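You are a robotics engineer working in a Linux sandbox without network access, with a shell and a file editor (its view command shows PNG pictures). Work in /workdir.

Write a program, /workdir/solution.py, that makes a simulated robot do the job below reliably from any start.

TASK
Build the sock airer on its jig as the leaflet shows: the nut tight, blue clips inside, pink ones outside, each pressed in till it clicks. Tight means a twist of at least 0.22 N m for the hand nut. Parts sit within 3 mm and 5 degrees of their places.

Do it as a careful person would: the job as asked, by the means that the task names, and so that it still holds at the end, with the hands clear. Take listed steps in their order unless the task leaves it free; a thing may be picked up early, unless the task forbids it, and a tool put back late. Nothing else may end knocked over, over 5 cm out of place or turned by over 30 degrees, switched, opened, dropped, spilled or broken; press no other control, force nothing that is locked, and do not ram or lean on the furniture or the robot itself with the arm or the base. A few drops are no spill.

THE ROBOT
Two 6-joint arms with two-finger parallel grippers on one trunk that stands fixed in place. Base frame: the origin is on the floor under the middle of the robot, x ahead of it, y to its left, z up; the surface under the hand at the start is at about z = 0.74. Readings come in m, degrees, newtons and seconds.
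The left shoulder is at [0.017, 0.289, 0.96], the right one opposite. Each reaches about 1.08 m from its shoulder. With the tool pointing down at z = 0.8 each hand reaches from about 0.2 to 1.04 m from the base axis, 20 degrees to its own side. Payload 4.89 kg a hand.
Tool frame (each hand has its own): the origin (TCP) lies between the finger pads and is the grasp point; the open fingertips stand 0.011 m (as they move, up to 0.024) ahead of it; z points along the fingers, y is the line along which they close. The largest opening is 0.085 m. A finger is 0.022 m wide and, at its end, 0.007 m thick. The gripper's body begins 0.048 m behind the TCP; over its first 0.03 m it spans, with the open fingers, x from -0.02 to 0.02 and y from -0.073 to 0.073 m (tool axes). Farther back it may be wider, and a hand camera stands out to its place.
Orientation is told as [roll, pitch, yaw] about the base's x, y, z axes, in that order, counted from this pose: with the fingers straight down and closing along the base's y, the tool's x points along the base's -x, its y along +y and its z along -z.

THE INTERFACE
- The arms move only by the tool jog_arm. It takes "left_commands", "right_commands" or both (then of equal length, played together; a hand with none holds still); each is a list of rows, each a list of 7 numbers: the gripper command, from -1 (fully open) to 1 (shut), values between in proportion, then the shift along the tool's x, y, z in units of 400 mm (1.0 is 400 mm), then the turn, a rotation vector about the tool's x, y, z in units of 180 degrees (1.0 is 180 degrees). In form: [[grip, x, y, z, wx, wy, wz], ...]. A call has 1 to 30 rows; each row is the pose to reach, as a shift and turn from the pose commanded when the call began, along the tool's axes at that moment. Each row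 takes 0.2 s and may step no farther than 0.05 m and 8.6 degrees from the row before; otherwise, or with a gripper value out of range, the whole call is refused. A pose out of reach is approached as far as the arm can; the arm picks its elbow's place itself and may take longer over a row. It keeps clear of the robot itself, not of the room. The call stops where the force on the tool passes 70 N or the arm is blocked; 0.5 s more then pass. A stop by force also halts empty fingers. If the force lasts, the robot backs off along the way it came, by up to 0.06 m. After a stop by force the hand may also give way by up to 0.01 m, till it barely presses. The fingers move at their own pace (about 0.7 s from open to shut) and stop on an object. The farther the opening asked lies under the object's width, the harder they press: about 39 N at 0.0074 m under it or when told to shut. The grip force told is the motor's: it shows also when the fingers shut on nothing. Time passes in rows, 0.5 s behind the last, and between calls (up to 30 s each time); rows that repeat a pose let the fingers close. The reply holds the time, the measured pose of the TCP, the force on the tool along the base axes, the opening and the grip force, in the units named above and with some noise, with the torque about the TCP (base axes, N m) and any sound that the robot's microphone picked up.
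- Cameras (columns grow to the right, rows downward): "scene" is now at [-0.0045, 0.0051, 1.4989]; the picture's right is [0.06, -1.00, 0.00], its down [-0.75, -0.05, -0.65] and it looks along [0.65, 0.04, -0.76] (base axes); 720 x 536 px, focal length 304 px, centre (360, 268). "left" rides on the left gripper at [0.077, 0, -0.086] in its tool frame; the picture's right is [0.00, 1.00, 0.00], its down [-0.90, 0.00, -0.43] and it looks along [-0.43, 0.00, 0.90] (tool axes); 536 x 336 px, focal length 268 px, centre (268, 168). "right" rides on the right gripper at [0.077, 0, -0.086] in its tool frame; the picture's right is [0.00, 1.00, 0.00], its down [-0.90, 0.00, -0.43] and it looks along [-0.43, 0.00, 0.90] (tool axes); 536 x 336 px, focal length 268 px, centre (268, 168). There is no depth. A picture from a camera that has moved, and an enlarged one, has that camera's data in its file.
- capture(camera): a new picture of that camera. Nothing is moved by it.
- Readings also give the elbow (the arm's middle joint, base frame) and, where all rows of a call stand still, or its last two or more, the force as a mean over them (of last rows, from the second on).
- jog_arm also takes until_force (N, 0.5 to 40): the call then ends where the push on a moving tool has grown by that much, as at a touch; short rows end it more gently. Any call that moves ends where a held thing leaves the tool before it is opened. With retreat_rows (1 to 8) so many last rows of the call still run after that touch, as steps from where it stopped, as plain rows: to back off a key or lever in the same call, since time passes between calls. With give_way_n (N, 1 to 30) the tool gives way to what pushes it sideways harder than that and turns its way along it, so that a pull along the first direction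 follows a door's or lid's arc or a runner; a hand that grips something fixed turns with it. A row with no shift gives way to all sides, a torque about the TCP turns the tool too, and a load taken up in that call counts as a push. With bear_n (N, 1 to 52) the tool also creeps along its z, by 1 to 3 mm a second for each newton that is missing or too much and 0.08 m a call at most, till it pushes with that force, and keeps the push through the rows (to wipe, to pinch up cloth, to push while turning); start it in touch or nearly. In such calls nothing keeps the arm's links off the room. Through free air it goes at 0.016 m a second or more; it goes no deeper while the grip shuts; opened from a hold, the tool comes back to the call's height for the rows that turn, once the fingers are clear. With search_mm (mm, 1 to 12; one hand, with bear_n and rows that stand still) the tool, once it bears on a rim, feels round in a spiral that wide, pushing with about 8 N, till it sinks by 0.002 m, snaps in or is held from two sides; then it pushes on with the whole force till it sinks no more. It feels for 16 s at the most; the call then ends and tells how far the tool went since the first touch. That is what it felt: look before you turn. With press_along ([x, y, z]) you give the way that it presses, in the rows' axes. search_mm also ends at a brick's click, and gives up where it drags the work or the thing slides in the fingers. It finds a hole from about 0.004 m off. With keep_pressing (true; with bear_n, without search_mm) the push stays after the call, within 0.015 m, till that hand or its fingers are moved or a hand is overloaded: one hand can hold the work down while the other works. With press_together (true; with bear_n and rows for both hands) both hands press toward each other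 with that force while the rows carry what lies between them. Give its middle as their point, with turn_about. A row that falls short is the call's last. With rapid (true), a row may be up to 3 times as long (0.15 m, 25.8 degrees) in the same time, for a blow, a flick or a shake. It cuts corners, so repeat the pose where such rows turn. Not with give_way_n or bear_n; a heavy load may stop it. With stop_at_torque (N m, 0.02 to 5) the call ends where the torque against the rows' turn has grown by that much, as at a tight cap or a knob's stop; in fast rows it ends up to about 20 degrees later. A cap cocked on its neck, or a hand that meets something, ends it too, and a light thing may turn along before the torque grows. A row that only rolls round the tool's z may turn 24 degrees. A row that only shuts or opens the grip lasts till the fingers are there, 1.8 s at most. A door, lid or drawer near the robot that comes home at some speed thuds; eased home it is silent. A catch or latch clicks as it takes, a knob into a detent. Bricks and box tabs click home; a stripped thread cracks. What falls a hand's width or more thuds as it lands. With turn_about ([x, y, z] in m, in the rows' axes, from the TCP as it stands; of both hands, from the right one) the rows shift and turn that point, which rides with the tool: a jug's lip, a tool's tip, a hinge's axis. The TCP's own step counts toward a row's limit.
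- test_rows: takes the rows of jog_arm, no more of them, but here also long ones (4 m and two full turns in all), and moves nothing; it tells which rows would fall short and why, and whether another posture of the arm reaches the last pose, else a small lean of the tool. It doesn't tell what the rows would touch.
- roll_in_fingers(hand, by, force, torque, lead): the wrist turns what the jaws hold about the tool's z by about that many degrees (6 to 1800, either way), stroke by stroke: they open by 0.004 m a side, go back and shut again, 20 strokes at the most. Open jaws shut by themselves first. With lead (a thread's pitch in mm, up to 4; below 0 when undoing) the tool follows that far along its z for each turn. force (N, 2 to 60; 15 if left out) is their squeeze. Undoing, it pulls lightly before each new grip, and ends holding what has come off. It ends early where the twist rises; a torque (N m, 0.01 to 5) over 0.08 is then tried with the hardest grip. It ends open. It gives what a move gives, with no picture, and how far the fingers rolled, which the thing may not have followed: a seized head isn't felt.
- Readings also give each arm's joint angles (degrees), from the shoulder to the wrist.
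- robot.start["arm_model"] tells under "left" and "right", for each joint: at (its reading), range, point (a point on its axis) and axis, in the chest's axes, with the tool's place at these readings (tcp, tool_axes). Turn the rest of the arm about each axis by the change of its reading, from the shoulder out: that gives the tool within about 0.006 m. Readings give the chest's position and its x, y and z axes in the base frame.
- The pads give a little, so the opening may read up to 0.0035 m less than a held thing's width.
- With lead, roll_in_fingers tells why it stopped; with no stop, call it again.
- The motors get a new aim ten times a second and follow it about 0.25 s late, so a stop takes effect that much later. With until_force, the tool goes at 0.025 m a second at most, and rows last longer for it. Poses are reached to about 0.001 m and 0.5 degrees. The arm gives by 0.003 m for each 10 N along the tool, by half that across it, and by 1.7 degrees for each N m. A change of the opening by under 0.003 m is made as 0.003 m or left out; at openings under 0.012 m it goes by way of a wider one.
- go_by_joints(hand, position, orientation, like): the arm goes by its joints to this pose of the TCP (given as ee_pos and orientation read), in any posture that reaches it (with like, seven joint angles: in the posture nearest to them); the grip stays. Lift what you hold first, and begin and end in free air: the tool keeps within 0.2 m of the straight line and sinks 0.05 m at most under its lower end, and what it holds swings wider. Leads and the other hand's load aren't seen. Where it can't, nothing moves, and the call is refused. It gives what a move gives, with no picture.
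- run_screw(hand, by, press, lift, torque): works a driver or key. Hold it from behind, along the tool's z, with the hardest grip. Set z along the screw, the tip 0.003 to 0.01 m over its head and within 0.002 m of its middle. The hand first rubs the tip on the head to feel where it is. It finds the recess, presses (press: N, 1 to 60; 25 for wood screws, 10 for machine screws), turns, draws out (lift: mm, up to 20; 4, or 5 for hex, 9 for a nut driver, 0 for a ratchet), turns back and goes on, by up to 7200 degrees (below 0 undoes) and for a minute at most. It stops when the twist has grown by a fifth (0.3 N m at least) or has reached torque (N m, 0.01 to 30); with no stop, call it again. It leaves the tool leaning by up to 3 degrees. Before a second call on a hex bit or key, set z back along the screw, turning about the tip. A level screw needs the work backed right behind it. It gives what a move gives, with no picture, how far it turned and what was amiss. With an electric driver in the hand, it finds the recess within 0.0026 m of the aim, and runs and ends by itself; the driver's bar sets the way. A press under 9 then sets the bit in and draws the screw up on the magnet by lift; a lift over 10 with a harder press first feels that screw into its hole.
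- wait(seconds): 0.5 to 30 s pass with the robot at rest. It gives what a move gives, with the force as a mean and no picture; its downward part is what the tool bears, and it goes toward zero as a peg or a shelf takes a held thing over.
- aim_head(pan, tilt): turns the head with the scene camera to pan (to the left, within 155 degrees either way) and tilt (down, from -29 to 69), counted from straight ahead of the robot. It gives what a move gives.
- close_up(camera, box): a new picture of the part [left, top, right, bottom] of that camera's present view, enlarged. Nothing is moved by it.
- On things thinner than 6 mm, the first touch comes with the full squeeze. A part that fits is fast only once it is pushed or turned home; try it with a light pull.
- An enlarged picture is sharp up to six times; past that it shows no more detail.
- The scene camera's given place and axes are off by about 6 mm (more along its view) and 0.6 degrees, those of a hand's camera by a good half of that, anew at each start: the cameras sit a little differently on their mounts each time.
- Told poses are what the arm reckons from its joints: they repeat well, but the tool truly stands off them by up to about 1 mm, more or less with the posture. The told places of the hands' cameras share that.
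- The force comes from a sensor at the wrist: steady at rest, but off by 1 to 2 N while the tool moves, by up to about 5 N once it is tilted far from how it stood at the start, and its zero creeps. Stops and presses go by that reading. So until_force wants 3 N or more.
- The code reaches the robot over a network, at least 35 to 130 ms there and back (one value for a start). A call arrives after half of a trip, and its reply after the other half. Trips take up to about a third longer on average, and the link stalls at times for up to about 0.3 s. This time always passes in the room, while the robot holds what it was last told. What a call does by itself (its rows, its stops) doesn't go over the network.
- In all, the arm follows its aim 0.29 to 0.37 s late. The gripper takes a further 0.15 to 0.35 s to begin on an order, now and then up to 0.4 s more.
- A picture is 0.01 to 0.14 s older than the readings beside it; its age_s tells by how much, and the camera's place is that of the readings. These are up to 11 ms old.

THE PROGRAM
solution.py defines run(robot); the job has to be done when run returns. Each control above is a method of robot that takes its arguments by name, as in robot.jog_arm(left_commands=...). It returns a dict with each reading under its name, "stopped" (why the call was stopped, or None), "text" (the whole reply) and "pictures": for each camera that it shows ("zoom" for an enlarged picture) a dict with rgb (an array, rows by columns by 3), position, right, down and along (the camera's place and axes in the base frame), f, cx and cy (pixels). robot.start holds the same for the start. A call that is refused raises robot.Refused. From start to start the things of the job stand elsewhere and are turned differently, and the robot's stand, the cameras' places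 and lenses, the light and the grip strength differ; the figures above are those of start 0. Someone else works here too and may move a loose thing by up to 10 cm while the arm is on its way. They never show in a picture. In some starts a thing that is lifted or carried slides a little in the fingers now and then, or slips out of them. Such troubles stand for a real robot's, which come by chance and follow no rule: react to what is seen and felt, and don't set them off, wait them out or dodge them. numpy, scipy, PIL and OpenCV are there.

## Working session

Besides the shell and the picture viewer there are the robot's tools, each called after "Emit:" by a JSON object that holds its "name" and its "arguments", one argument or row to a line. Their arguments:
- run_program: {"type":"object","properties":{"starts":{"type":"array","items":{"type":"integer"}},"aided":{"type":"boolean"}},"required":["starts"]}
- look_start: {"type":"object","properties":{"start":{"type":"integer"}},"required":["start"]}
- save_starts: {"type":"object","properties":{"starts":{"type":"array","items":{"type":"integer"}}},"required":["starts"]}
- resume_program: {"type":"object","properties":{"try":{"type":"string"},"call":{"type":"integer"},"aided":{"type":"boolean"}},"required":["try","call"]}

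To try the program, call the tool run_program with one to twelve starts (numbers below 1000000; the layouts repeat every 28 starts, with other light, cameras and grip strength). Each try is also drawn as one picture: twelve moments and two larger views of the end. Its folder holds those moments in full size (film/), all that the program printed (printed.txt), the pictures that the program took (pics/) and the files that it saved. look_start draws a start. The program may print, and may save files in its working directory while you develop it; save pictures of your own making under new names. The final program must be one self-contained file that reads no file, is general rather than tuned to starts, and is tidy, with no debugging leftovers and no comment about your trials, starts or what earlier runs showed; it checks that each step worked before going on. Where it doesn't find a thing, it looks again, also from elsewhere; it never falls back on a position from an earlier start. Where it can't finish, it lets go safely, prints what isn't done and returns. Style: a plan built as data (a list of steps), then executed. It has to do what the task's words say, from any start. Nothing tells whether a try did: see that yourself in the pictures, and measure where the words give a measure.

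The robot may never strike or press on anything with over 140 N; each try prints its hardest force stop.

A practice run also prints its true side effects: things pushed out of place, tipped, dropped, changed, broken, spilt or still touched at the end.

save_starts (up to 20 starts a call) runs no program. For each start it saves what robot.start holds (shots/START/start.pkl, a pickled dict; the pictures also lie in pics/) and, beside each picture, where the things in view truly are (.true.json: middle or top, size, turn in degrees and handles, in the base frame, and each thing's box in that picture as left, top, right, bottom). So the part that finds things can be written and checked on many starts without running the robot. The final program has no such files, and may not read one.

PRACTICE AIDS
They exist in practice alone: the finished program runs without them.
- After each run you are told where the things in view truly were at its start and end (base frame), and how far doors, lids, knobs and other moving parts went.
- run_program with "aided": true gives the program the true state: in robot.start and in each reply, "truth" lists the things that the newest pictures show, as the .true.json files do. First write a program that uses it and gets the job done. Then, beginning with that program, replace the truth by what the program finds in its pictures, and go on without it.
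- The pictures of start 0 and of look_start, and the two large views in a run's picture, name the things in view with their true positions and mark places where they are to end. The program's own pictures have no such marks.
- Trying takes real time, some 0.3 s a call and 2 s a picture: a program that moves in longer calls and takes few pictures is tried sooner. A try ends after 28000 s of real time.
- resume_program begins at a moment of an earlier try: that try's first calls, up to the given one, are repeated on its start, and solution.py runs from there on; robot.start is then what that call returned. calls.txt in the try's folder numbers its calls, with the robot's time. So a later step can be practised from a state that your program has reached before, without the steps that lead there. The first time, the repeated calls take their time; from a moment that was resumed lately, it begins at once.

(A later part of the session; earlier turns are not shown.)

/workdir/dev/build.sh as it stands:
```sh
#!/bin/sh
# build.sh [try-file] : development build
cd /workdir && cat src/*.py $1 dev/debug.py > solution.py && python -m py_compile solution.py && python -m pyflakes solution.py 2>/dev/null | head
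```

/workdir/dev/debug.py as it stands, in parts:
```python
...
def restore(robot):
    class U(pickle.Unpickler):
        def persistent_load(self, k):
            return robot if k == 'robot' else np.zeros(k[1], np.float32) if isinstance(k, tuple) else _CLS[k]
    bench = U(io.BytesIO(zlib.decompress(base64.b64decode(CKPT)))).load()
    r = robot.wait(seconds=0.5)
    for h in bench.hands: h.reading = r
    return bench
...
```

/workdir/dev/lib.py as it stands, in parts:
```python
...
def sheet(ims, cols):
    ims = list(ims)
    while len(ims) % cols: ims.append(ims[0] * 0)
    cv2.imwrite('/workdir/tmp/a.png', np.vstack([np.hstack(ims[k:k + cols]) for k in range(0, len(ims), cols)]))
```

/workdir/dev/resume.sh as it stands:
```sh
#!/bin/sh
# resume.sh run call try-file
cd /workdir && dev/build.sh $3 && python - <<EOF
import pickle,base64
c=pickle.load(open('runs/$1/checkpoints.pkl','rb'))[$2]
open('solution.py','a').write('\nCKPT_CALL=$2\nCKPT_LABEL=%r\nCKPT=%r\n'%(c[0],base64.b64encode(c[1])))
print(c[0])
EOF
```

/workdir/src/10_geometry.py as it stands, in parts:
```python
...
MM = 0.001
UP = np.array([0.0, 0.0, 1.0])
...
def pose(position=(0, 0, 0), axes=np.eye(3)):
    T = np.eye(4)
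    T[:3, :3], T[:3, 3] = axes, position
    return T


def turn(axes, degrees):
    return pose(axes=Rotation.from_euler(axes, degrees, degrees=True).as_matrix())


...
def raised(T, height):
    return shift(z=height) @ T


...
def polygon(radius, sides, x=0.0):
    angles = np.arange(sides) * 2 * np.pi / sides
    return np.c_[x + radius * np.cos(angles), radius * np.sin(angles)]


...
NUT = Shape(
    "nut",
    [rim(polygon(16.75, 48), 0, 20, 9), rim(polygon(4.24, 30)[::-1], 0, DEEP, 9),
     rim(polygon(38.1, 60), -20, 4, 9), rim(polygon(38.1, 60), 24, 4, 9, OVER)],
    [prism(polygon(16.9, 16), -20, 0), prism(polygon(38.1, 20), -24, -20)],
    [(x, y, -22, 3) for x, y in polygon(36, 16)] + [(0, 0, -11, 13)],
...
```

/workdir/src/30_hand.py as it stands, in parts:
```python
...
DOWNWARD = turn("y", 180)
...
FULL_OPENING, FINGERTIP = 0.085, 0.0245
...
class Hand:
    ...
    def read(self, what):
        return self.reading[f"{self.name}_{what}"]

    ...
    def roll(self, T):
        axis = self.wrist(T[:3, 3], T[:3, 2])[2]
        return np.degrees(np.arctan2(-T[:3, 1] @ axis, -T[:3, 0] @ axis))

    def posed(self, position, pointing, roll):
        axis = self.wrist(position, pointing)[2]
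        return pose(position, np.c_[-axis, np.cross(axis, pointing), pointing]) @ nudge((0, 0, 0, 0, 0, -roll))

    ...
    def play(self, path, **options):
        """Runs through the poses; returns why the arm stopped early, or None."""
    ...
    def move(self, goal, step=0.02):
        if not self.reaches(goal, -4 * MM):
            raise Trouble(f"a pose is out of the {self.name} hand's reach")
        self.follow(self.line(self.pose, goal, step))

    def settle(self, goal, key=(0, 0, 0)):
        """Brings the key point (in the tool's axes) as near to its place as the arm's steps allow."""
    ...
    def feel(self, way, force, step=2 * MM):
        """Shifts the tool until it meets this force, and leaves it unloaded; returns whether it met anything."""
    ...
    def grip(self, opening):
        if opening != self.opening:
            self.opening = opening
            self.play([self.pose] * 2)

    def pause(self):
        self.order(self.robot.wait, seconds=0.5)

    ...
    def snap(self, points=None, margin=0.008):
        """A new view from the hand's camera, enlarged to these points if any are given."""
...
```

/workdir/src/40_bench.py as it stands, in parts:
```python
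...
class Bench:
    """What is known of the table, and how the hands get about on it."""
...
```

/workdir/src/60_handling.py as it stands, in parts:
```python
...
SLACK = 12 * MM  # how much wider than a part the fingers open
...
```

Emit:
{"name": "run_program", "arguments": {
  "starts": [56,57,59,60,62,64,66,68,69,70,73,74]
}}

```text
start 56: the program ran to its end; ended at 1097 s after 462 calls; force stops 0; side effects: none; picture: runs/035_start56/film.png
truly, at the start (base frame, m): airer arm middle [0.532, 0.097, 0.747], turned 12.0 degrees; airer arm middle [0.534, 0.321, 0.747], turned 52.0 degrees; airer arm middle [0.792, 0.173, 0.747], turned 30.0 degrees; airer arm middle [0.595, 0.425, 0.747], turned 19.0 degrees; airer arm middle [0.734, 0.381, 0.747], turned -66.0 degrees; airer arm middle [0.865, 0.343, 0.747], turned -91.0 degrees; sock clip middle [0.754, -0.408, 0.778], turned -11.0 degrees; sock clip middle [0.703, -0.398, 0.778], turned -11.0 degrees; sock clip middle [0.66, -0.343, 0.778], turned -11.0 degrees; sock clip middle [0.762, -0.363, 0.778], turned -11.0 degrees; sock clip middle [0.678, -0.253, 0.778], turned -11.0 degrees; sock clip middle [0.669, -0.298, 0.778], turned -11.0 degrees; sock clip middle [0.729, -0.263, 0.778], turned -11.0 degrees; sock clip middle [0.711, -0.353, 0.778], turned -11.0 degrees; sock clip middle [0.771, -0.318, 0.778], turned -11.0 degrees; sock clip middle [0.72, -0.308, 0.778], turned -11.0 degrees
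truly, at the end (base frame, m): airer arm middle [0.796, -0.01, 0.825], turned 30.0 degrees; airer arm middle [0.656, -0.009, 0.825], turned 150.0 degrees; airer arm middle [0.795, -0.091, 0.825], turned -30.0 degrees; airer arm middle [0.725, -0.131, 0.825], turned -89.0 degrees; airer arm middle [0.655, -0.09, 0.825], turned -150.0 degrees; airer arm middle [0.726, 0.031, 0.825], turned 90.0 degrees; sock clip middle [0.725, -0.128, 0.854], turned 91.0 degrees; sock clip middle [0.657, -0.089, 0.854], turned 30.0 degrees; sock clip middle [0.726, 0.028, 0.854], turned 90.0 degrees; sock clip middle [0.658, -0.011, 0.854], turned -30.0 degrees; sock clip middle [0.792, -0.09, 0.854], turned -30.0 degrees; sock clip middle [0.793, -0.012, 0.854], turned 30.0 degrees; sock clip middle [0.84, 0.015, 0.854], turned 30.0 degrees; sock clip middle [0.611, -0.116, 0.854], turned 30.0 degrees; sock clip middle [0.611, 0.016, 0.854], turned -30.0 degrees; sock clip middle [0.726, 0.082, 0.854], turned 89.0 degrees
The airer is built.

start 57: the program ran to its end; ended at 1455 s after 630 calls; force stops 0; side effects: none; picture: runs/035_start57/film.png
truly, at the start (base frame, m): airer arm middle [0.713, 0.253, 0.747], turned -177.0 degrees; airer arm middle [0.62, 0.573, 0.747], turned 51.0 degrees; airer arm middle [0.655, 0.446, 0.747], turned 171.0 degrees; airer arm middle [0.741, 0.387, 0.747], turned -4.0 degrees; airer arm middle [0.519, 0.311, 0.747], turned 78.0 degrees; airer arm middle [0.775, 0.496, 0.747], turned -74.0 degrees; sock clip middle [0.838, -0.237, 0.778], turned 19.0 degrees; sock clip middle [0.789, -0.254, 0.778], turned 19.0 degrees; sock clip middle [0.725, -0.228, 0.778], turned 19.0 degrees; sock clip middle [0.823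, -0.194, 0.778], turned 19.0 degrees; sock clip middle [0.695, -0.141, 0.778], turned 19.0 degrees; sock clip middle [0.71, -0.185, 0.778], turned 19.0 degrees; sock clip middle [0.744, -0.124, 0.778], turned 19.0 degrees; sock clip middle [0.774, -0.211, 0.778], turned 19.0 degrees; sock clip middle [0.808, -0.15, 0.778], turned 19.0 degrees; sock clip middle [0.759, -0.168, 0.778], turned 19.0 degrees
truly, at the end (base frame, m): airer arm middle [0.795, 0.009, 0.825], turned -30.0 degrees; airer arm middle [0.724, -0.031, 0.825], turned -90.0 degrees; airer arm middle [0.656, 0.091, 0.825], turned 150.0 degrees; airer arm middle [0.796, 0.09, 0.825], turned 30.0 degrees; airer arm middle [0.726, 0.131, 0.825], turned 90.0 degrees; airer arm middle [0.654, 0.01, 0.825], turned -150.0 degrees; sock clip middle [0.792, 0.011, 0.854], turned -30.0 degrees; sock clip middle [0.724, -0.028, 0.854], turned 90.0 degrees; sock clip middle [0.658, 0.09, 0.854], turned -31.0 degrees; sock clip middle [0.657, 0.012, 0.854], turned 30.0 degrees; sock clip middle [0.793, 0.088, 0.854], turned 30.0 degrees; sock clip middle [0.726, 0.128, 0.854], turned 91.0 degrees; sock clip middle [0.725, -0.082, 0.854], turned 90.0 degrees; sock clip middle [0.612, 0.117, 0.854], turned -30.0 degrees; sock clip middle [0.84, 0.116, 0.854], turned 30.0 degrees; sock clip middle [0.726, 0.182, 0.854], turned 90.0 degrees
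fit arm 1: the left hand did not get where it was sent: stopped in row 4 (left hand): the held thing left the tool; the commanded pose is now the measured one
fit arm 4: the left hand did not get where it was sent: stopped in row 8 (left hand): the held thing left the tool; the commanded pose is now the measured one
fit arm 6: a pose is out of the right hand's reach
fit blue clip 2: the left hand did not get where it was sent: stopped in row 7 (left hand): the held thing left the tool; the commanded pose is now the measured one
The airer is built.

start 59: the program ran to its end; ended at 1352 s after 664 calls; force stops 0; side effects: none; picture: runs/035_start59/film.png
truly, at the start (base frame, m): airer arm middle [0.696, 0.263, 0.747], turned 21.0 degrees; airer arm middle [0.597, 0.408, 0.747], turned -10.0 degrees; airer arm middle [0.475, 0.15, 0.747], turned -14.0 degrees; airer arm middle [0.638, 0.553, 0.747], turned -165.0 degrees; airer arm middle [0.754, 0.425, 0.747], turned 52.0 degrees; airer arm middle [0.57, 0.478, 0.747], turned -172.0 degrees; sock clip middle [0.828, -0.273, 0.778], turned -34.0 degrees; sock clip middle [0.785, -0.244, 0.778], turned -34.0 degrees; sock clip middle [0.768, -0.176, 0.778], turned -34.0 degrees; sock clip middle [0.854, -0.235, 0.778], turned -34.0 degrees; sock clip middle [0.82, -0.1, 0.778], turned -34.0 degrees; sock clip middle [0.794, -0.138, 0.778], turned -34.0 degrees; sock clip middle [0.862, -0.13, 0.778], turned -34.0 degrees; sock clip middle [0.811, -0.206, 0.778], turned -34.0 degrees; sock clip middle [0.879, -0.197, 0.778], turned -34.0 degrees; sock clip middle [0.837, -0.168, 0.778], turned -34.0 degrees
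truly, at the end (base frame, m): airer arm middle [0.746, 0.09, 0.825], turned 30.0 degrees; airer arm middle [0.604, 0.011, 0.825], turned -151.0 degrees; airer arm middle [0.677, 0.131, 0.825], turned 90.0 degrees; airer arm middle [0.745, 0.008, 0.825], turned -31.0 degrees; airer arm middle [0.673, -0.031, 0.825], turned -91.0 degrees; airer arm middle [0.605, 0.09, 0.825], turned 151.0 degrees; sock clip middle [0.742, 0.01, 0.854], turned -31.0 degrees; sock clip middle [0.607, 0.012, 0.854], turned 30.0 degrees; sock clip middle [0.608, 0.089, 0.854], turned -30.0 degrees; sock clip middle [0.674, -0.028, 0.854], turned -92.0 degrees; sock clip middle [0.743, 0.089, 0.854], turned 30.0 degrees; sock clip middle [0.677, 0.128, 0.854], turned -90.0 degrees; sock clip middle [0.79, 0.116, 0.854], turned 30.0 degrees; sock clip middle [0.56, -0.014, 0.854], turned 29.0 degrees; sock clip middle [0.673, -0.082, 0.854], turned -91.0 degrees; sock clip middle [0.677, 0.182, 0.854], turned -90.0 degrees
The airer is built.

start 60: the program ran to its end; ended at 1231 s after 604 calls; force stops 0; side effects: none; picture: runs/035_start60/film.png
truly, at the start (base frame, m): airer arm middle [0.537, 0.1, 0.747], turned 4.0 degrees; airer arm middle [0.677, 0.156, 0.747], turned 14.0 degrees; airer arm middle [0.596, 0.277, 0.747], turned -1.0 degrees; airer arm middle [0.71, 0.227, 0.747], turned 13.0 degrees; airer arm middle [0.45, 0.029, 0.747], turned -23.0 degrees; airer arm middle [0.712, 0.368, 0.747], turned -51.0 degrees; sock clip middle [0.788, -0.36, 0.778], turned 34.0 degrees; sock clip middle [0.746, -0.389, 0.778], turned 34.0 degrees; sock clip middle [0.677, -0.381, 0.778], turned 34.0 degrees; sock clip middle [0.762, -0.322, 0.778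], turned 34.0 degrees; sock clip middle [0.625, -0.305, 0.778], turned 34.0 degrees; sock clip middle [0.651, -0.343, 0.778], turned 34.0 degrees; sock clip middle [0.668, -0.276, 0.778], turned 34.0 degrees; sock clip middle [0.72, -0.351, 0.778], turned 34.0 degrees; sock clip middle [0.736, -0.284, 0.778], turned 34.0 degrees; sock clip middle [0.694, -0.313, 0.778], turned 34.0 degrees
truly, at the end (base frame, m): airer arm middle [0.626, -0.018, 0.825], turned 90.0 degrees; airer arm middle [0.696, -0.058, 0.825], turned 31.0 degrees; airer arm middle [0.626, -0.18, 0.825], turned -90.0 degrees; airer arm middle [0.556, -0.14, 0.825], turned -150.0 degrees; airer arm middle [0.556, -0.06, 0.825], turned 150.0 degrees; airer arm middle [0.696, -0.141, 0.825], turned -30.0 degrees; sock clip middle [0.693, -0.139, 0.854], turned -30.0 degrees; sock clip middle [0.626, -0.177, 0.854], turned 91.0 degrees; sock clip middle [0.558, -0.138, 0.854], turned 30.0 degrees; sock clip middle [0.558, -0.061, 0.854], turned -29.0 degrees; sock clip middle [0.693, -0.06, 0.854], turned 31.0 degrees; sock clip middle [0.626, -0.021, 0.854], turned 90.0 degrees; sock clip middle [0.626, 0.033, 0.854], turned 90.0 degrees; sock clip middle [0.512, -0.166, 0.854], turned 31.0 degrees; sock clip middle [0.74, -0.032, 0.854], turned 31.0 degrees; sock clip middle [0.511, -0.034, 0.854], turned 150.0 degrees
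fit arm 1: the right hand did not get where it was sent: stopped in row 3 (right hand): the held thing left the tool; the commanded pose is now the measured one
The airer is built.

start 62: the program ran to its end; ended at 1072 s after 491 calls; force stops 0; side effects: none; picture: runs/035_start62/film.png
truly, at the start (base frame, m): airer arm middle [0.555, 0.156, 0.747], turned -141.0 degrees; airer arm middle [0.739, 0.062, 0.747], turned 100.0 degrees; airer arm middle [0.664, 0.122, 0.747], turned 94.0 degrees; airer arm middle [0.596, 0.237, 0.747], turned 3.0 degrees; airer arm middle [0.616, 0.347, 0.747], turned -96.0 degrees; airer arm middle [0.548, 0.424, 0.747], turned 70.0 degrees; sock clip middle [0.731, -0.453, 0.778], turned -10.0 degrees; sock clip middle [0.679, -0.444, 0.778], turned -10.0 degrees; sock clip middle [0.636, -0.39, 0.778], turned -10.0 degrees; sock clip middle [0.739, -0.408, 0.778], turned -10.0 degrees; sock clip middle [0.652, -0.299, 0.778], turned -10.0 degrees; sock clip middle [0.644, -0.344, 0.778], turned -10.0 degrees; sock clip middle [0.704, -0.308, 0.778], turned -10.0 degrees; sock clip middle [0.687, -0.399, 0.778], turned -10.0 degrees; sock clip middle [0.747, -0.362, 0.778], turned -10.0 degrees; sock clip middle [0.695, -0.353, 0.778], turned -10.0 degrees
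truly, at the end (base frame, m): airer arm middle [0.555, -0.14, 0.825], turned -150.0 degrees; airer arm middle [0.696, -0.06, 0.825], turned 30.0 degrees; airer arm middle [0.626, -0.019, 0.825], turned 90.0 degrees; airer arm middle [0.556, -0.058, 0.825], turned 149.0 degrees; airer arm middle [0.625, -0.181, 0.825], turned -90.0 degrees; airer arm middle [0.695, -0.141, 0.825], turned -30.0 degrees; sock clip middle [0.692, -0.14, 0.854], turned -30.0 degrees; sock clip middle [0.625, -0.178, 0.854], turned 91.0 degrees; sock clip middle [0.558, -0.06, 0.854], turned -30.0 degrees; sock clip middle [0.558, -0.139, 0.854], turned 31.0 degrees; sock clip middle [0.693, -0.061, 0.854], turned 30.0 degrees; sock clip middle [0.626, -0.022, 0.854], turned 90.0 degrees; sock clip middle [0.74, -0.034, 0.854], turned 31.0 degrees; sock clip middle [0.511, -0.166, 0.854], turned 31.0 degrees; sock clip middle [0.625, -0.232, 0.854], turned 90.0 degrees; sock clip middle [0.512, -0.032, 0.854], turned -31.0 degrees
The airer is built.

start 64: the program ran to its end; ended at 1194 s after 534 calls; force stops 0; side effects: none; picture: runs/035_start64/film.png
truly, at the start (base frame, m): airer arm middle [0.816, -0.023, 0.747], turned 7.0 degrees; airer arm middle [0.472, 0.124, 0.747], turned 1.0 degrees; airer arm middle [0.657, 0.177, 0.747], turned -14.0 degrees; airer arm middle [0.794, 0.089, 0.747], turned 0.0 degrees; airer arm middle [0.538, 0.268, 0.747], turned -11.0 degrees; airer arm middle [0.533, 0.404, 0.747], turned -150.0 degrees; sock clip middle [0.681, -0.45, 0.778], turned -2.0 degrees; sock clip middle [0.629, -0.448, 0.778], turned -2.0 degrees; sock clip middle [0.579, -0.4, 0.778], turned -2.0 degrees; sock clip middle [0.683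, -0.404, 0.778], turned -2.0 degrees; sock clip middle [0.582, -0.308, 0.778], turned -2.0 degrees; sock clip middle [0.581, -0.354, 0.778], turned -2.0 degrees; sock clip middle [0.634, -0.31, 0.778], turned -2.0 degrees; sock clip middle [0.631, -0.402, 0.778], turned -2.0 degrees; sock clip middle [0.685, -0.359, 0.778], turned -2.0 degrees; sock clip middle [0.633, -0.356, 0.778], turned -2.0 degrees
truly, at the end (base frame, m): airer arm middle [0.555, -0.141, 0.825], turned -149.0 degrees; airer arm middle [0.556, -0.059, 0.825], turned 150.0 degrees; airer arm middle [0.625, -0.019, 0.825], turned 90.0 degrees; airer arm middle [0.696, -0.06, 0.825], turned 30.0 degrees; airer arm middle [0.624, -0.181, 0.825], turned -90.0 degrees; airer arm middle [0.695, -0.141, 0.825], turned -30.0 degrees; sock clip middle [0.693, -0.14, 0.854], turned -30.0 degrees; sock clip middle [0.624, -0.178, 0.854], turned 89.0 degrees; sock clip middle [0.558, -0.061, 0.854], turned -30.0 degrees; sock clip middle [0.558, -0.139, 0.854], turned 30.0 degrees; sock clip middle [0.693, -0.061, 0.854], turned 30.0 degrees; sock clip middle [0.625, -0.022, 0.854], turned 90.0 degrees; sock clip middle [0.625, 0.032, 0.854], turned 90.0 degrees; sock clip middle [0.624, -0.232, 0.854], turned 90.0 degrees; sock clip middle [0.511, -0.167, 0.854], turned 31.0 degrees; sock clip middle [0.512, -0.033, 0.854], turned -30.0 degrees
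The airer is built.

start 66: the program ran to its end; ended at 1196 s after 493 calls; force stops 0; side effects: none; picture: runs/035_start66/film.png
truly, at the start (base frame, m): airer arm middle [0.663, 0.172, 0.747], turned 127.0 degrees; airer arm middle [0.756, 0.203, 0.747], turned 86.0 degrees; airer arm middle [0.507, 0.132, 0.747], turned 90.0 degrees; airer arm middle [0.544, 0.383, 0.747], turned -77.0 degrees; airer arm middle [0.605, 0.27, 0.747], turned 14.0 degrees; airer arm middle [0.679, 0.404, 0.747], turned -71.0 degrees; sock clip middle [0.695, -0.382, 0.778], turned 16.0 degrees; sock clip middle [0.645, -0.396, 0.778], turned 16.0 degrees; sock clip middle [0.582, -0.366, 0.778], turned 16.0 degrees; sock clip middle [0.683, -0.338, 0.778], turned 16.0 degrees; sock clip middle [0.557, -0.278, 0.778], turned 16.0 degrees; sock clip middle [0.57, -0.322, 0.778], turned 16.0 degrees; sock clip middle [0.607, -0.264, 0.778], turned 16.0 degrees; sock clip middle [0.633, -0.352, 0.778], turned 16.0 degrees; sock clip middle [0.67, -0.294, 0.778], turned 16.0 degrees; sock clip middle [0.62, -0.308, 0.778], turned 16.0 degrees
truly, at the end (base frame, m): airer arm middle [0.695, -0.141, 0.825], turned -30.0 degrees; airer arm middle [0.626, -0.019, 0.825], turned 90.0 degrees; airer arm middle [0.696, -0.06, 0.825], turned 30.0 degrees; airer arm middle [0.555, -0.14, 0.825], turned -150.0 degrees; airer arm middle [0.555, -0.059, 0.825], turned 150.0 degrees; airer arm middle [0.625, -0.181, 0.825], turned -90.0 degrees; sock clip middle [0.625, -0.178, 0.854], turned 90.0 degrees; sock clip middle [0.557, -0.139, 0.854], turned 30.0 degrees; sock clip middle [0.558, -0.06, 0.854], turned -30.0 degrees; sock clip middle [0.693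, -0.062, 0.854], turned 30.0 degrees; sock clip middle [0.692, -0.139, 0.854], turned -30.0 degrees; sock clip middle [0.626, -0.022, 0.854], turned 90.0 degrees; sock clip middle [0.511, -0.166, 0.854], turned 30.0 degrees; sock clip middle [0.626, 0.032, 0.854], turned 90.0 degrees; sock clip middle [0.739, -0.166, 0.854], turned -30.0 degrees; sock clip middle [0.74, -0.035, 0.854], turned 30.0 degrees
The airer is built.

start 68: the program ran to its end; ended at 1274 s after 576 calls; force stops 0; side effects: none; picture: runs/035_start68/film.png
truly, at the start (base frame, m): airer arm middle [0.612, 0.179, 0.747], turned 143.0 degrees; airer arm middle [0.78, 0.449, 0.747], turned -33.0 degrees; airer arm middle [0.625, 0.273, 0.747], turned 22.0 degrees; airer arm middle [0.653, 0.36, 0.747], turned 168.0 degrees; airer arm middle [0.884, 0.334, 0.747], turned 62.0 degrees; airer arm middle [0.772, 0.186, 0.747], turned -81.0 degrees; sock clip middle [0.776, -0.335, 0.778], turned 3.0 degrees; sock clip middle [0.724, -0.338, 0.778], turned 3.0 degrees; sock clip middle [0.669, -0.295, 0.778], turned 3.0 degrees; sock clip middle [0.773, -0.289, 0.778], turned 3.0 degrees; sock clip middle [0.664, -0.203, 0.778], turned 3.0 degrees; sock clip middle [0.667, -0.249, 0.778], turned 3.0 degrees; sock clip middle [0.716, -0.2, 0.778], turned 3.0 degrees; sock clip middle [0.721, -0.292, 0.778], turned 3.0 degrees; sock clip middle [0.771, -0.243, 0.778], turned 3.0 degrees; sock clip middle [0.719, -0.246, 0.778], turned 3.0 degrees
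truly, at the end (base frame, m): airer arm middle [0.845, -0.041, 0.825], turned -29.0 degrees; airer arm middle [0.774, -0.081, 0.825], turned -90.0 degrees; airer arm middle [0.776, 0.081, 0.825], turned 90.0 degrees; airer arm middle [0.705, 0.04, 0.825], turned 150.0 degrees; airer arm middle [0.704, -0.04, 0.825], turned -150.0 degrees; airer arm middle [0.845, 0.04, 0.825], turned 30.0 degrees; sock clip middle [0.774, -0.078, 0.854], turned 90.0 degrees; sock clip middle [0.707, -0.039, 0.854], turned 31.0 degrees; sock clip middle [0.708, 0.039, 0.854], turned -29.0 degrees; sock clip middle [0.843, 0.038, 0.854], turned 30.0 degrees; sock clip middle [0.842, -0.039, 0.854], turned -30.0 degrees; sock clip middle [0.776, 0.078, 0.854], turned 89.0 degrees; sock clip middle [0.776, 0.132, 0.854], turned 90.0 degrees; sock clip middle [0.66, -0.066, 0.854], turned 30.0 degrees; sock clip middle [0.889, 0.065, 0.854], turned 30.0 degrees; sock clip middle [0.661, 0.066, 0.854], turned -30.0 degrees
The airer is built.

start 69: the program ran to its end; ended at 1794 s after 993 calls; force stops 0; side effects: none; picture: runs/035_start69/film.png
truly, at the start (base frame, m): airer arm middle [0.523, 0.227, 0.747], turned 114.0 degrees; airer arm middle [0.665, 0.302, 0.747], turned 6.0 degrees; airer arm middle [0.697, 0.405, 0.747], turned 147.0 degrees; airer arm middle [0.804, 0.347, 0.747], turned -71.0 degrees; airer arm middle [0.752, 0.489, 0.747], turned 3.0 degrees; airer arm middle [0.488, 0.521, 0.747], turned 9.0 degrees; sock clip middle [0.652, -0.271, 0.778], turned -33.0 degrees; sock clip middle [0.608, -0.243, 0.778], turned -33.0 degrees; sock clip middle [0.59, -0.176, 0.778], turned -33.0 degrees; sock clip middle [0.677, -0.232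, 0.778], turned -33.0 degrees; sock clip middle [0.639, -0.099, 0.779], turned -33.0 degrees; sock clip middle [0.614, -0.137, 0.778], turned -33.0 degrees; sock clip middle [0.683, -0.126, 0.778], turned -33.0 degrees; sock clip middle [0.633, -0.204, 0.778], turned -33.0 degrees; sock clip middle [0.702, -0.193, 0.778], turned -33.0 degrees; sock clip middle [0.658, -0.165, 0.778], turned -33.0 degrees
truly, at the end (base frame, m): airer arm middle [0.675, 0.131, 0.825], turned 90.0 degrees; airer arm middle [0.745, 0.091, 0.825], turned 30.0 degrees; airer arm middle [0.605, 0.009, 0.825], turned -150.0 degrees; airer arm middle [0.605, 0.09, 0.825], turned 151.0 degrees; airer arm middle [0.675, -0.031, 0.825], turned -90.0 degrees; airer arm middle [0.746, 0.01, 0.825], turned -29.0 degrees; sock clip middle [0.675, -0.028, 0.854], turned -90.0 degrees; sock clip middle [0.608, 0.011, 0.854], turned 30.0 degrees; sock clip middle [0.675, 0.128, 0.854], turned -90.0 degrees; sock clip middle [0.608, 0.088, 0.854], turned -29.0 degrees; sock clip middle [0.743, 0.012, 0.854], turned -29.0 degrees; sock clip middle [0.743, 0.089, 0.854], turned 30.0 degrees; sock clip middle [0.675, 0.182, 0.854], turned -90.0 degrees; sock clip middle [0.79, -0.015, 0.854], turned -29.0 degrees; sock clip middle [0.676, -0.082, 0.854], turned -90.0 degrees; sock clip middle [0.56, 0.115, 0.854], turned -29.0 degrees
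fit blue clip 6: the blue clip stops 8 mm over its seat
straighten the arms: an arm is not made out on the jig
The airer is built.

start 70: the program ran to its end; ended at 1204 s after 539 calls; force stops 0; side effects: none; picture: runs/035_start70/film.png
truly, at the start (base frame, m): airer arm middle [0.744, 0.197, 0.747], turned -91.0 degrees; airer arm middle [0.692, 0.197, 0.747], turned -104.0 degrees; airer arm middle [0.787, 0.524, 0.747], turned 23.0 degrees; airer arm middle [0.768, 0.324, 0.747], turned 21.0 degrees; airer arm middle [0.617, 0.437, 0.747], turned -86.0 degrees; airer arm middle [0.574, 0.318, 0.747], turned -17.0 degrees; sock clip middle [0.891, -0.318, 0.778], turned 2.0 degrees; sock clip middle [0.839, -0.32, 0.778], turned 2.0 degrees; sock clip middle [0.785, -0.276, 0.778], turned 2.0 degrees; sock clip middle [0.889, -0.272, 0.778], turned 2.0 degrees; sock clip middle [0.782, -0.184, 0.778], turned 2.0 degrees; sock clip middle [0.784, -0.23, 0.778], turned 2.0 degrees; sock clip middle [0.834, -0.182, 0.778], turned 2.0 degrees; sock clip middle [0.837, -0.274, 0.778], turned 2.0 degrees; sock clip middle [0.888, -0.226, 0.778], turned 2.0 degrees; sock clip middle [0.836, -0.228, 0.778], turned 2.0 degrees
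truly, at the end (base frame, m): airer arm middle [0.795, -0.041, 0.825], turned -30.0 degrees; airer arm middle [0.796, 0.04, 0.825], turned 30.0 degrees; airer arm middle [0.724, -0.081, 0.825], turned -91.0 degrees; airer arm middle [0.726, 0.081, 0.825], turned 90.0 degrees; airer arm middle [0.655, -0.04, 0.825], turned -150.0 degrees; airer arm middle [0.655, 0.041, 0.825], turned 151.0 degrees; sock clip middle [0.724, -0.078, 0.854], turned 89.0 degrees; sock clip middle [0.658, -0.038, 0.854], turned 30.0 degrees; sock clip middle [0.726, 0.078, 0.854], turned 90.0 degrees; sock clip middle [0.657, 0.039, 0.854], turned -29.0 degrees; sock clip middle [0.792, -0.039, 0.854], turned -30.0 degrees; sock clip middle [0.793, 0.039, 0.854], turned 30.0 degrees; sock clip middle [0.839, -0.066, 0.854], turned -30.0 degrees; sock clip middle [0.611, -0.065, 0.854], turned 30.0 degrees; sock clip middle [0.61, 0.066, 0.854], turned -29.0 degrees; sock clip middle [0.726, 0.132, 0.854], turned 90.0 degrees
The airer is built.

start 73: the program ran to its end; ended at 1342 s after 617 calls; force stops 0; side effects: none; picture: runs/035_start73/film.png
truly, at the start (base frame, m): airer arm middle [0.458, 0.011, 0.747], turned -165.0 degrees; airer arm middle [0.777, 0.107, 0.747], turned 112.0 degrees; airer arm middle [0.625, 0.103, 0.747], turned 160.0 degrees; airer arm middle [0.634, 0.408, 0.747], turned 22.0 degrees; airer arm middle [0.581, 0.199, 0.747], turned -17.0 degrees; airer arm middle [0.65, 0.302, 0.747], turned -20.0 degrees; sock clip middle [0.666, -0.465, 0.778], turned -33.0 degrees; sock clip middle [0.622, -0.437, 0.778], turned -33.0 degrees; sock clip middle [0.604, -0.37, 0.778], turned -33.0 degrees; sock clip middle [0.691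, -0.427, 0.778], turned -33.0 degrees; sock clip middle [0.655, -0.293, 0.778], turned -33.0 degrees; sock clip middle [0.629, -0.331, 0.778], turned -33.0 degrees; sock clip middle [0.698, -0.322, 0.778], turned -33.0 degrees; sock clip middle [0.648, -0.398, 0.778], turned -33.0 degrees; sock clip middle [0.716, -0.389, 0.778], turned -33.0 degrees; sock clip middle [0.673, -0.36, 0.778], turned -33.0 degrees
truly, at the end (base frame, m): airer arm middle [0.674, -0.018, 0.825], turned 91.0 degrees; airer arm middle [0.746, -0.059, 0.825], turned 30.0 degrees; airer arm middle [0.746, -0.141, 0.825], turned -30.0 degrees; airer arm middle [0.675, -0.18, 0.825], turned -90.0 degrees; airer arm middle [0.606, -0.059, 0.825], turned 150.0 degrees; airer arm middle [0.605, -0.14, 0.825], turned -150.0 degrees; sock clip middle [0.675, -0.177, 0.854], turned -89.0 degrees; sock clip middle [0.608, -0.061, 0.854], turned -30.0 degrees; sock clip middle [0.674, -0.021, 0.854], turned -90.0 degrees; sock clip middle [0.608, -0.138, 0.854], turned 30.0 degrees; sock clip middle [0.743, -0.139, 0.854], turned -30.0 degrees; sock clip middle [0.743, -0.061, 0.854], turned 30.0 degrees; sock clip middle [0.79, -0.167, 0.854], turned -30.0 degrees; sock clip middle [0.561, -0.165, 0.854], turned 30.0 degrees; sock clip middle [0.675, -0.231, 0.854], turned -90.0 degrees; sock clip middle [0.673, 0.033, 0.854], turned -90.0 degrees
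fit arm 1: the right hand did not get where it was sent: stopped in row 4 (right hand): the held thing left the tool; the commanded pose is now the measured one
fit pink clip 4: the right hand did not get where it was sent: stopped in row 14 (right hand): the held thing left the tool; the commanded pose is now the measured one
The airer is built.

start 74: the program ran to its end; ended at 1291 s after 569 calls; force stops 0; side effects: none; picture: runs/035_start74/film.png
truly, at the start (base frame, m): airer arm middle [0.638, 0.127, 0.747], turned -173.0 degrees; airer arm middle [0.903, 0.284, 0.747], turned 111.0 degrees; airer arm middle [0.607, 0.222, 0.747], turned 174.0 degrees; airer arm middle [0.856, 0.472, 0.747], turned 144.0 degrees; airer arm middle [0.743, 0.377, 0.747], turned -177.0 degrees; airer arm middle [0.781, 0.319, 0.747], turned -13.0 degrees; sock clip middle [0.736, -0.262, 0.778], turned 31.0 degrees; sock clip middle [0.691, -0.289, 0.778], turned 31.0 degrees; sock clip middle [0.623, -0.276, 0.778], turned 31.0 degrees; sock clip middle [0.712, -0.223, 0.778], turned 31.0 degrees; sock clip middle [0.576, -0.197, 0.778], turned 31.0 degrees; sock clip middle [0.599, -0.237, 0.778], turned 31.0 degrees; sock clip middle [0.62, -0.17, 0.778], turned 31.0 degrees; sock clip middle [0.667, -0.25, 0.778], turned 31.0 degrees; sock clip middle [0.688, -0.183, 0.778], turned 31.0 degrees; sock clip middle [0.644, -0.21, 0.778], turned 31.0 degrees
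truly, at the end (base frame, m): airer arm middle [0.774, 0.081, 0.825], turned 90.0 degrees; airer arm middle [0.845, 0.041, 0.825], turned 30.0 degrees; airer arm middle [0.705, 0.04, 0.825], turned 151.0 degrees; airer arm middle [0.776, -0.081, 0.825], turned -90.0 degrees; airer arm middle [0.845, -0.04, 0.825], turned -30.0 degrees; airer arm middle [0.705, -0.041, 0.825], turned -150.0 degrees; sock clip middle [0.708, -0.04, 0.854], turned 30.0 degrees; sock clip middle [0.776, -0.078, 0.854], turned 91.0 degrees; sock clip middle [0.843, -0.039, 0.854], turned -30.0 degrees; sock clip middle [0.775, 0.078, 0.854], turned 91.0 degrees; sock clip middle [0.843, 0.04, 0.854], turned 31.0 degrees; sock clip middle [0.707, 0.038, 0.854], turned -29.0 degrees; sock clip middle [0.66, 0.065, 0.854], turned -29.0 degrees; sock clip middle [0.776, -0.132, 0.854], turned 90.0 degrees; sock clip middle [0.774, 0.132, 0.854], turned 90.0 degrees; sock clip middle [0.661, -0.067, 0.854], turned 30.0 degrees
The airer is built.
```

```bash
cd /workdir; cp solution.py tmp/solution_035.py; ls runs/035_start69 runs/035_start69/film; ls runs/035_start69/pics | tail -12; ls runs/035_start69/pics | wc -l; grep -n "roll_in" runs/035_start69/calls.txt | cut -c1-400; tail -5 runs/035_start69/calls.txt | cut -c1-300; grep -c -i "snap\|click" runs/035_start*/calls.txt
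```

```text
runs/035_start69:
calls.txt
film
film.png
pics
printed.txt
solution.py

runs/035_start69/film:
00_0s.png
01_50s.png
02_98s.png
03_130s.png
04_204s.png
05_329s.png
06_643s.png
07_850s.png
08_1047s.png
09_1223s.png
10_1507s.png
11_1794s.png
980_zoom.json
980_zoom.png
986_zoom.json
986_zoom.png
996_zoom.json
996_zoom.png
997_zoom.json
997_zoom.png
998_zoom.json
998_zoom.png
999_zoom.json
999_zoom.png
290
186:186 407.2 s roll_in_fingers
192:192 470.4 s roll_in_fingers
198:198 531.6 s roll_in_fingers
205:205 578.2 s roll_in_fingers
989 1788.4 s close_up
990 1788.5 s close_up
991 1788.7 s close_up
992 1788.8 s close_up
993 1793.8 s jog_arm
runs/035_start56/calls.txt:0
runs/035_start57/calls.txt:0
runs/035_start59/calls.txt:0
runs/035_start60/calls.txt:0
runs/035_start62/calls.txt:0
runs/035_start64/calls.txt:0
runs/035_start66/calls.txt:0
runs/035_start68/calls.txt:0
runs/035_start69/calls.txt:0
runs/035_start70/calls.txt:0
runs/035_start73/calls.txt:0
runs/035_start74/calls.txt:0
```

```bash
cd /workdir && cat > dev/ends.py <<'EOF'
# ends.py RUN start... : the last six close-ups of each try, one row a try
import sys, glob, cv2, numpy as np, re
rows=[]
for s in sys.argv[2:]:
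    fs=sorted(glob.glob(f'/workdir/runs/{sys.argv[1]}_start{s}/pics/*.png'), key=lambda f:int(re.findall(r'/(\d+)_[a-z]+\.png',f)[0]))[-6:]
    ims=[cv2.imread(f) for f in fs]; g=min(3,210/np.percentile(ims[0],99))
    row=np.hstack([cv2.resize((i*g).clip(0,255).astype(np.uint8),(255,160),interpolation=cv2.INTER_AREA) for i in ims]); cv2.putText(row,s,(4,18),0,0.7,(0,0,255),2); rows.append(row)
cv2.imwrite('/workdir/tmp/a.png',np.vstack(rows))
EOF
python dev/ends.py 035 56 57 59 60 62 64 && cp tmp/a.png tmp/b.png && python dev/ends.py 035 66 68 69 70 73 74; grep -h "CALL roll_in" runs/033_start{33,50}/log.txt | cut -c1-520
```

```text
    CALL roll_in_fingers {'hand': 'right', 'by': 360, 'lead': np.float64(1.25), 'torque': 0.3} fingers rolled: 360.0 | strokes: 4 [0.7756, -0.0011, 0.8681] [0.2, 0.6, -0.1] [-0.4, -1.2, -0.1] [0.19, -0.07, 0.0] 0.0508
    CALL roll_in_fingers {'hand': 'right', 'by': 720, 'lead': np.float64(1.25), 'torque': 0.3} fingers rolled: 720.0 | strokes: 6 [0.7742, -0.0007, 0.8674] [-0.8, -0.8, 21.2] [-0.3, -0.6, -0.3] [0.11, -0.06, 0.03] 0.0504
    CALL roll_in_fingers {'hand': 'right', 'by': 720, 'lead': np.float64(1.25), 'torque': 0.3} fingers rolled: 720.0 | strokes: 6 [0.7751, -0.0009, 0.8642] [0.8, 0.4, 21.7] [-0.8, -1.5, -0.3] [0.25, -0.13, 0.01] 0.0504
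    CALL roll_in_fingers {'hand': 'right', 'by': 720, 'lead': np.float64(1.25), 'torque': 0.3} fingers rolled: 378.0 | strokes: 5 | stopped: the twist at the wrist rose to the torque asked for [0.7744, -0.0009, 0.8634] [0.1, -0.6, 50.0] [-0.7, -0.9, -0.3] [0.18, -0.09, 0.02] 0.0499
    CALL roll_in_fingers {'hand': 'left', 'by': 360, 'lead': np.float64(1.25), 'torque': 0.3} fingers rolled: 360.0 | strokes: 4 [0.6251, -0.0503, 0.8675] [0.2, -0.1, -29.6] [-0.4, 0.4, -0.2] [-0.05, -0.08, 0.0] 0.0508
    CALL roll_in_fingers {'hand': 'right', 'by': 720, 'lead': np.float64(1.25), 'torque': 0.3} fingers rolled: 720.0 | strokes: 6 [0.6249, -0.0498, 0.866] [0.5, -0.2, 22.1] [-0.3, 0.7, -0.2] [-0.09, -0.04, 0.01] 0.0488
    CALL roll_in_fingers {'hand': 'right', 'by': 720, 'lead': np.float64(1.25), 'torque': 0.3} fingers rolled: 720.0 | strokes: 6 [0.6251, -0.0495, 0.8642] [-0.6, 1.0, 21.7] [0.1, 1.6, 0.3] [-0.23, 0.0, -0.01] 0.0488
    CALL roll_in_fingers {'hand': 'right', 'by': 720, 'lead': np.float64(1.25), 'torque': 0.3} fingers rolled: 376.0 | strokes: 5 | stopped: the twist at the wrist rose to the torque asked for [0.6249, -0.0494, 0.8633] [-0.4, 0.0, 56.2] [0.2, 1.3, 0.4] [-0.19, 0.03, -0.01] 0.0492
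```

View /workdir/tmp/b.png

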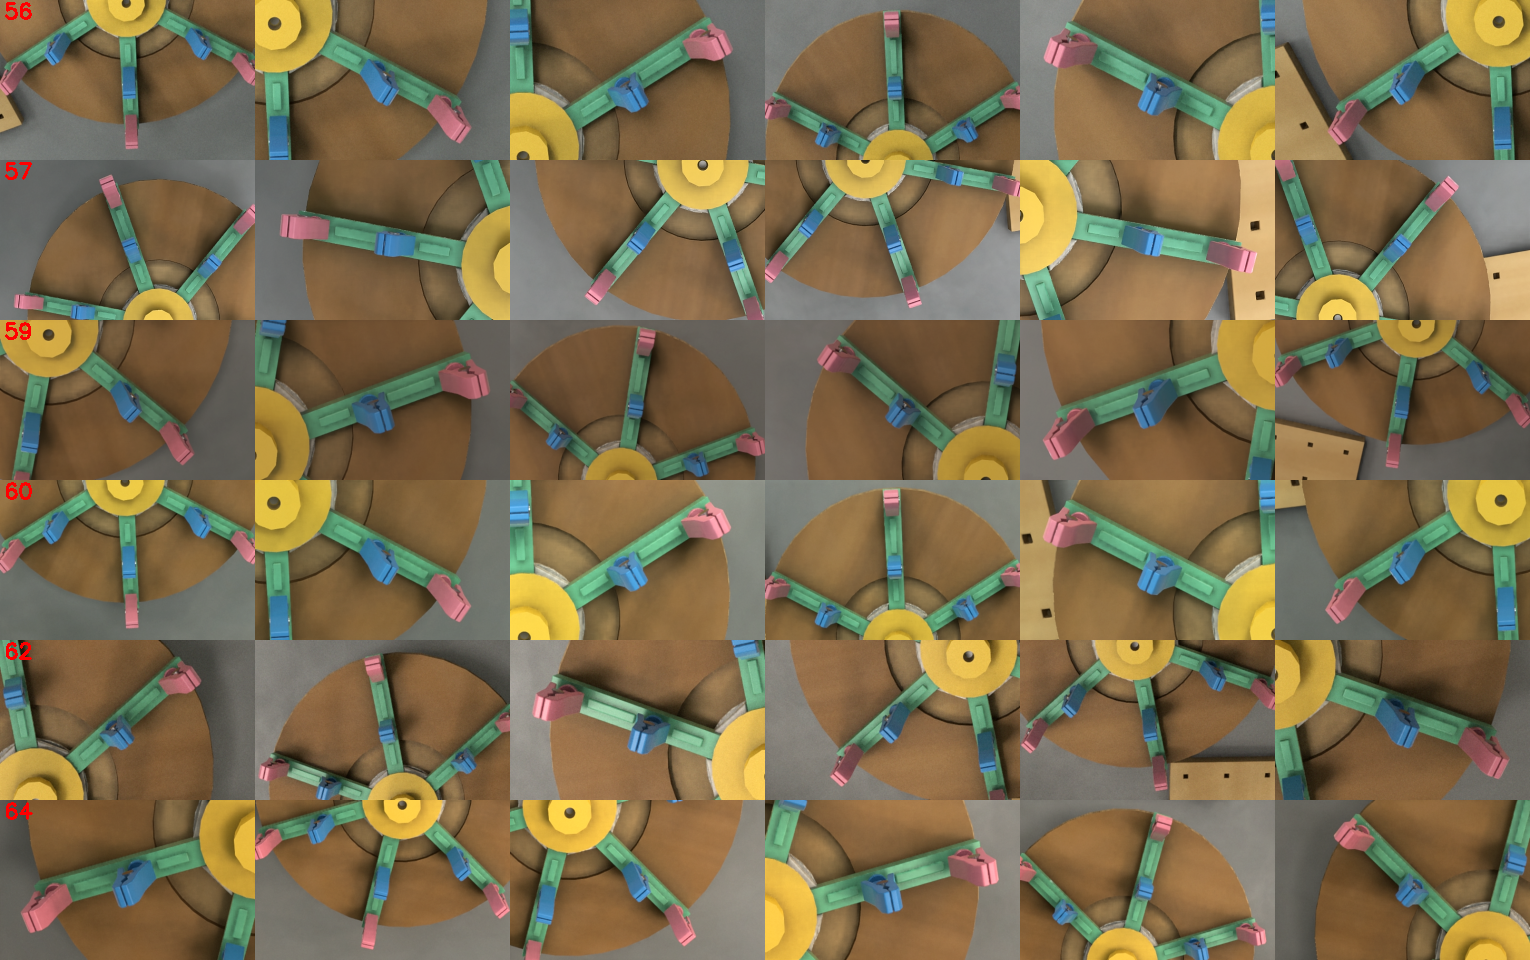

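View /workdir/tmp/a.png

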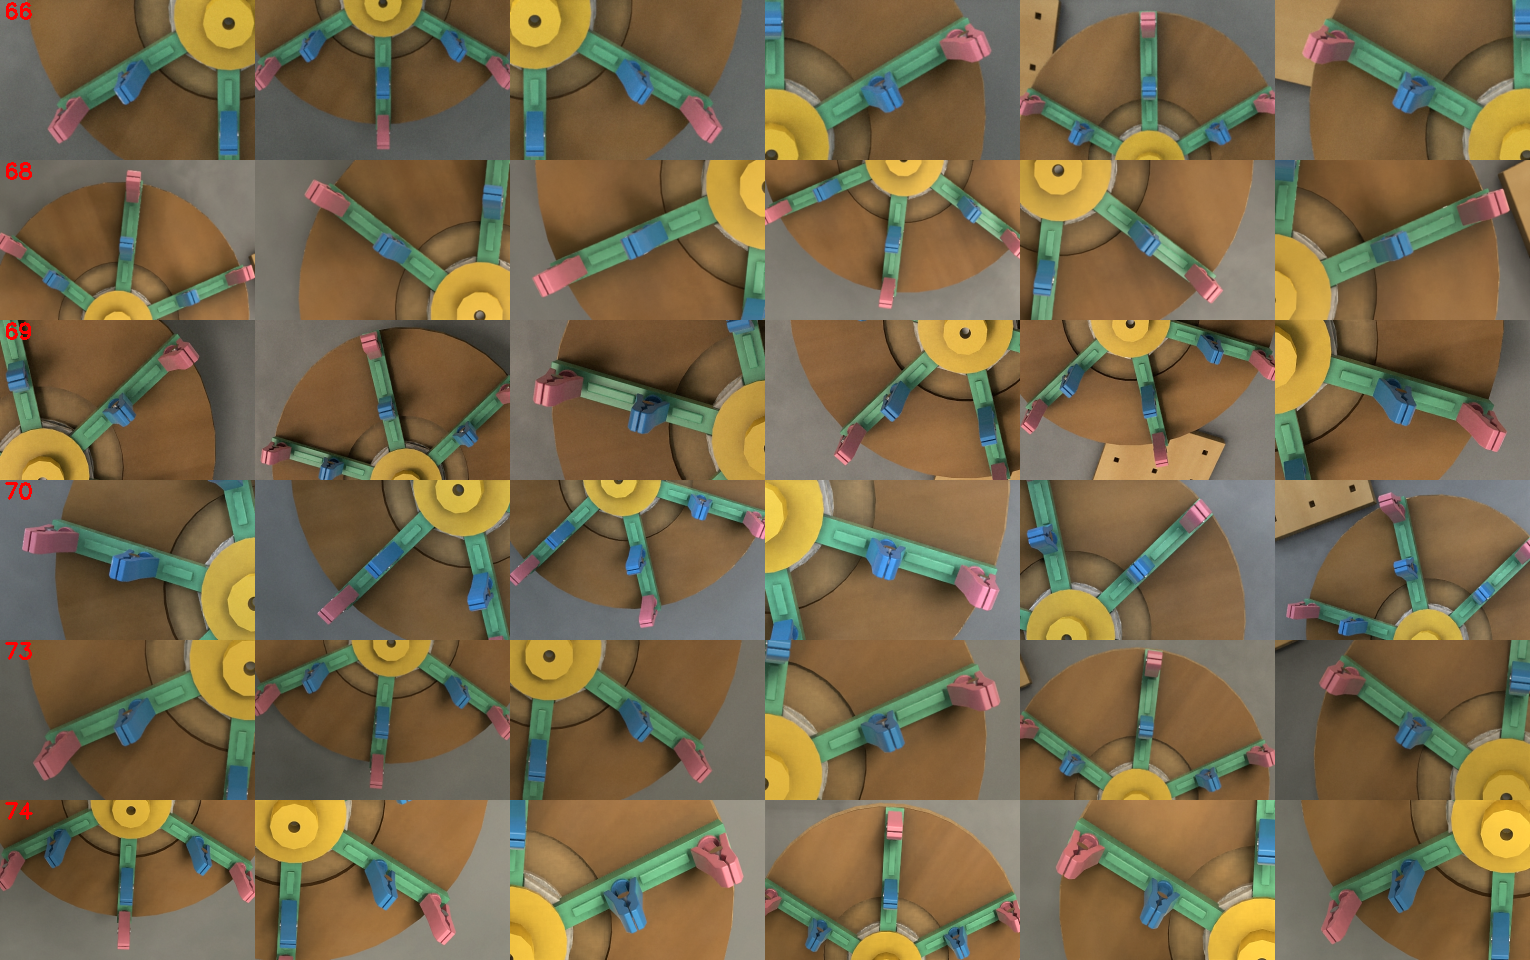

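```bash
cd /workdir && cat > dev/try_torque.py <<'EOF'


def run(robot):
    bench = Bench.__new__(Bench); bench.robot = robot
    old = restore(robot); hand = old.hands[0]; hand.opening = FULL_OPENING
    place = np.array([*CENTRE, 0.818 + 0.012 + 0.004 + FINGERTIP + 0.004])
    over = hand.posed(place + UP * 0.2, -UP, 0)
    hand.move(over); hand.grip(NUT.width + SLACK)
    T = min((pose(place) @ turn('z', y) @ DOWNWARD for y in range(30, 390, 60)), key=lambda T: abs(hand.roll(T)))
    hand.move(raised(T, 0.08)); hand.settle(raised(T, 0.06))
    pts = place + np.c_[polygon(0.045, 8), np.full(8, -0.025)]
    hand.snap(pts, 0.002)
    log('touch', hand.feel(-UP * 0.06, 5, 3 * MM))
    here = hand.pose
    hand.pause(); t0 = np.array(hand.read('wrist_torque'))
    hand.grip(0); hand.pause()
    log('gripped', hand.width, np.array(hand.read('wrist_torque')) - t0)
    for a in np.arange(1, 25, 1.0):
        hand.play([here @ turn('z', a)] * 2); hand.pause()
        tq = np.array(hand.read('wrist_torque')) - t0
        log('TQ', a, hand.read('orientation')[2], tq)
        if abs(tq[2]) > 0.42: break
        if 0.21 < abs(tq[2]) and 'seen' not in DBG:
            DBG['seen'] = 1; break
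    hand.grip(NUT.width + SLACK); hand.move(raised(hand.pose, 0.06)); hand.settle(raised(T, 0.06)); hand.snap(pts, 0.002)
CENTRE = (0.675, 0.05)
EOF
dev/resume.sh 033_start50 397 dev/try_torque.py
```

```text
straighten the arms
```

Emit:
{"name": "resume_program", "arguments": {
  "try": "035_start69",
  "call": 993,
  "aided": true
}}

```text
start 69: the program ran to its end; ended at 1826 s after 20 calls; force stops 0; side effects: none; picture: runs/036_start69/film.png
truly, at the start (base frame, m): airer arm middle [0.523, 0.227, 0.747], turned 114.0 degrees; airer arm middle [0.665, 0.302, 0.747], turned 6.0 degrees; airer arm middle [0.697, 0.405, 0.747], turned 147.0 degrees; airer arm middle [0.804, 0.347, 0.747], turned -71.0 degrees; airer arm middle [0.752, 0.489, 0.747], turned 3.0 degrees; airer arm middle [0.488, 0.521, 0.747], turned 9.0 degrees; sock clip middle [0.652, -0.271, 0.778], turned -33.0 degrees; sock clip middle [0.608, -0.243, 0.778], turned -33.0 degrees; sock clip middle [0.59, -0.176, 0.778], turned -33.0 degrees; sock clip middle [0.677, -0.232, 0.778], turned -33.0 degrees; sock clip middle [0.639, -0.099, 0.779], turned -33.0 degrees; sock clip middle [0.614, -0.137, 0.778], turned -33.0 degrees; sock clip middle [0.683, -0.126, 0.778], turned -33.0 degrees; sock clip middle [0.633, -0.204, 0.778], turned -33.0 degrees; sock clip middle [0.702, -0.193, 0.778], turned -33.0 degrees; sock clip middle [0.658, -0.165, 0.778], turned -33.0 degrees
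truly, at the end (base frame, m): airer arm middle [0.677, 0.131, 0.825], turned 89.0 degrees; airer arm middle [0.746, 0.089, 0.825], turned 29.0 degrees; airer arm middle [0.604, 0.011, 0.825], turned -151.0 degrees; airer arm middle [0.606, 0.091, 0.825], turned 149.0 degrees; airer arm middle [0.673, -0.031, 0.825], turned -91.0 degrees; airer arm middle [0.745, 0.008, 0.825], turned -31.0 degrees; sock clip middle [0.673, -0.028, 0.854], turned -91.0 degrees; sock clip middle [0.607, 0.012, 0.854], turned 28.0 degrees; sock clip middle [0.676, 0.128, 0.854], turned -92.0 degrees; sock clip middle [0.608, 0.09, 0.854], turned -31.0 degrees; sock clip middle [0.742, 0.01, 0.854], turned -30.0 degrees; sock clip middle [0.743, 0.088, 0.854], turned 29.0 degrees; sock clip middle [0.678, 0.182, 0.854], turned -91.0 degrees; sock clip middle [0.788, -0.018, 0.854], turned -31.0 degrees; sock clip middle [0.672, -0.082, 0.854], turned -92.0 degrees; sock clip middle [0.562, 0.117, 0.854], turned -31.0 degrees
```

```bash
cd /workdir && grep "^TQ\|^gripped\|^touch" runs/036_start69/log.txt; ls runs/036_start69/pics/*.png; python - <<'EOF'
import glob,cv2,numpy as np
fs=sorted(glob.glob('/workdir/runs/036_start69/pics/*.png'))
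ims=[cv2.imread(f) for f in fs if 'scene' not in f][-2:]
cv2.imwrite('/workdir/tmp/a.png',np.hstack(ims))
EOF
```

```text
touch False
gripped 0.0339 [ 0.02  0.03 -0.01]
TQ 1.0 -30.8 [-0.07 -0.01  0.03]
TQ 2.0 -31.2 [ 0.1  -0.03  0.35]
runs/036_start69/pics/1063_zoom.png
runs/036_start69/pics/1076_zoom.png
```

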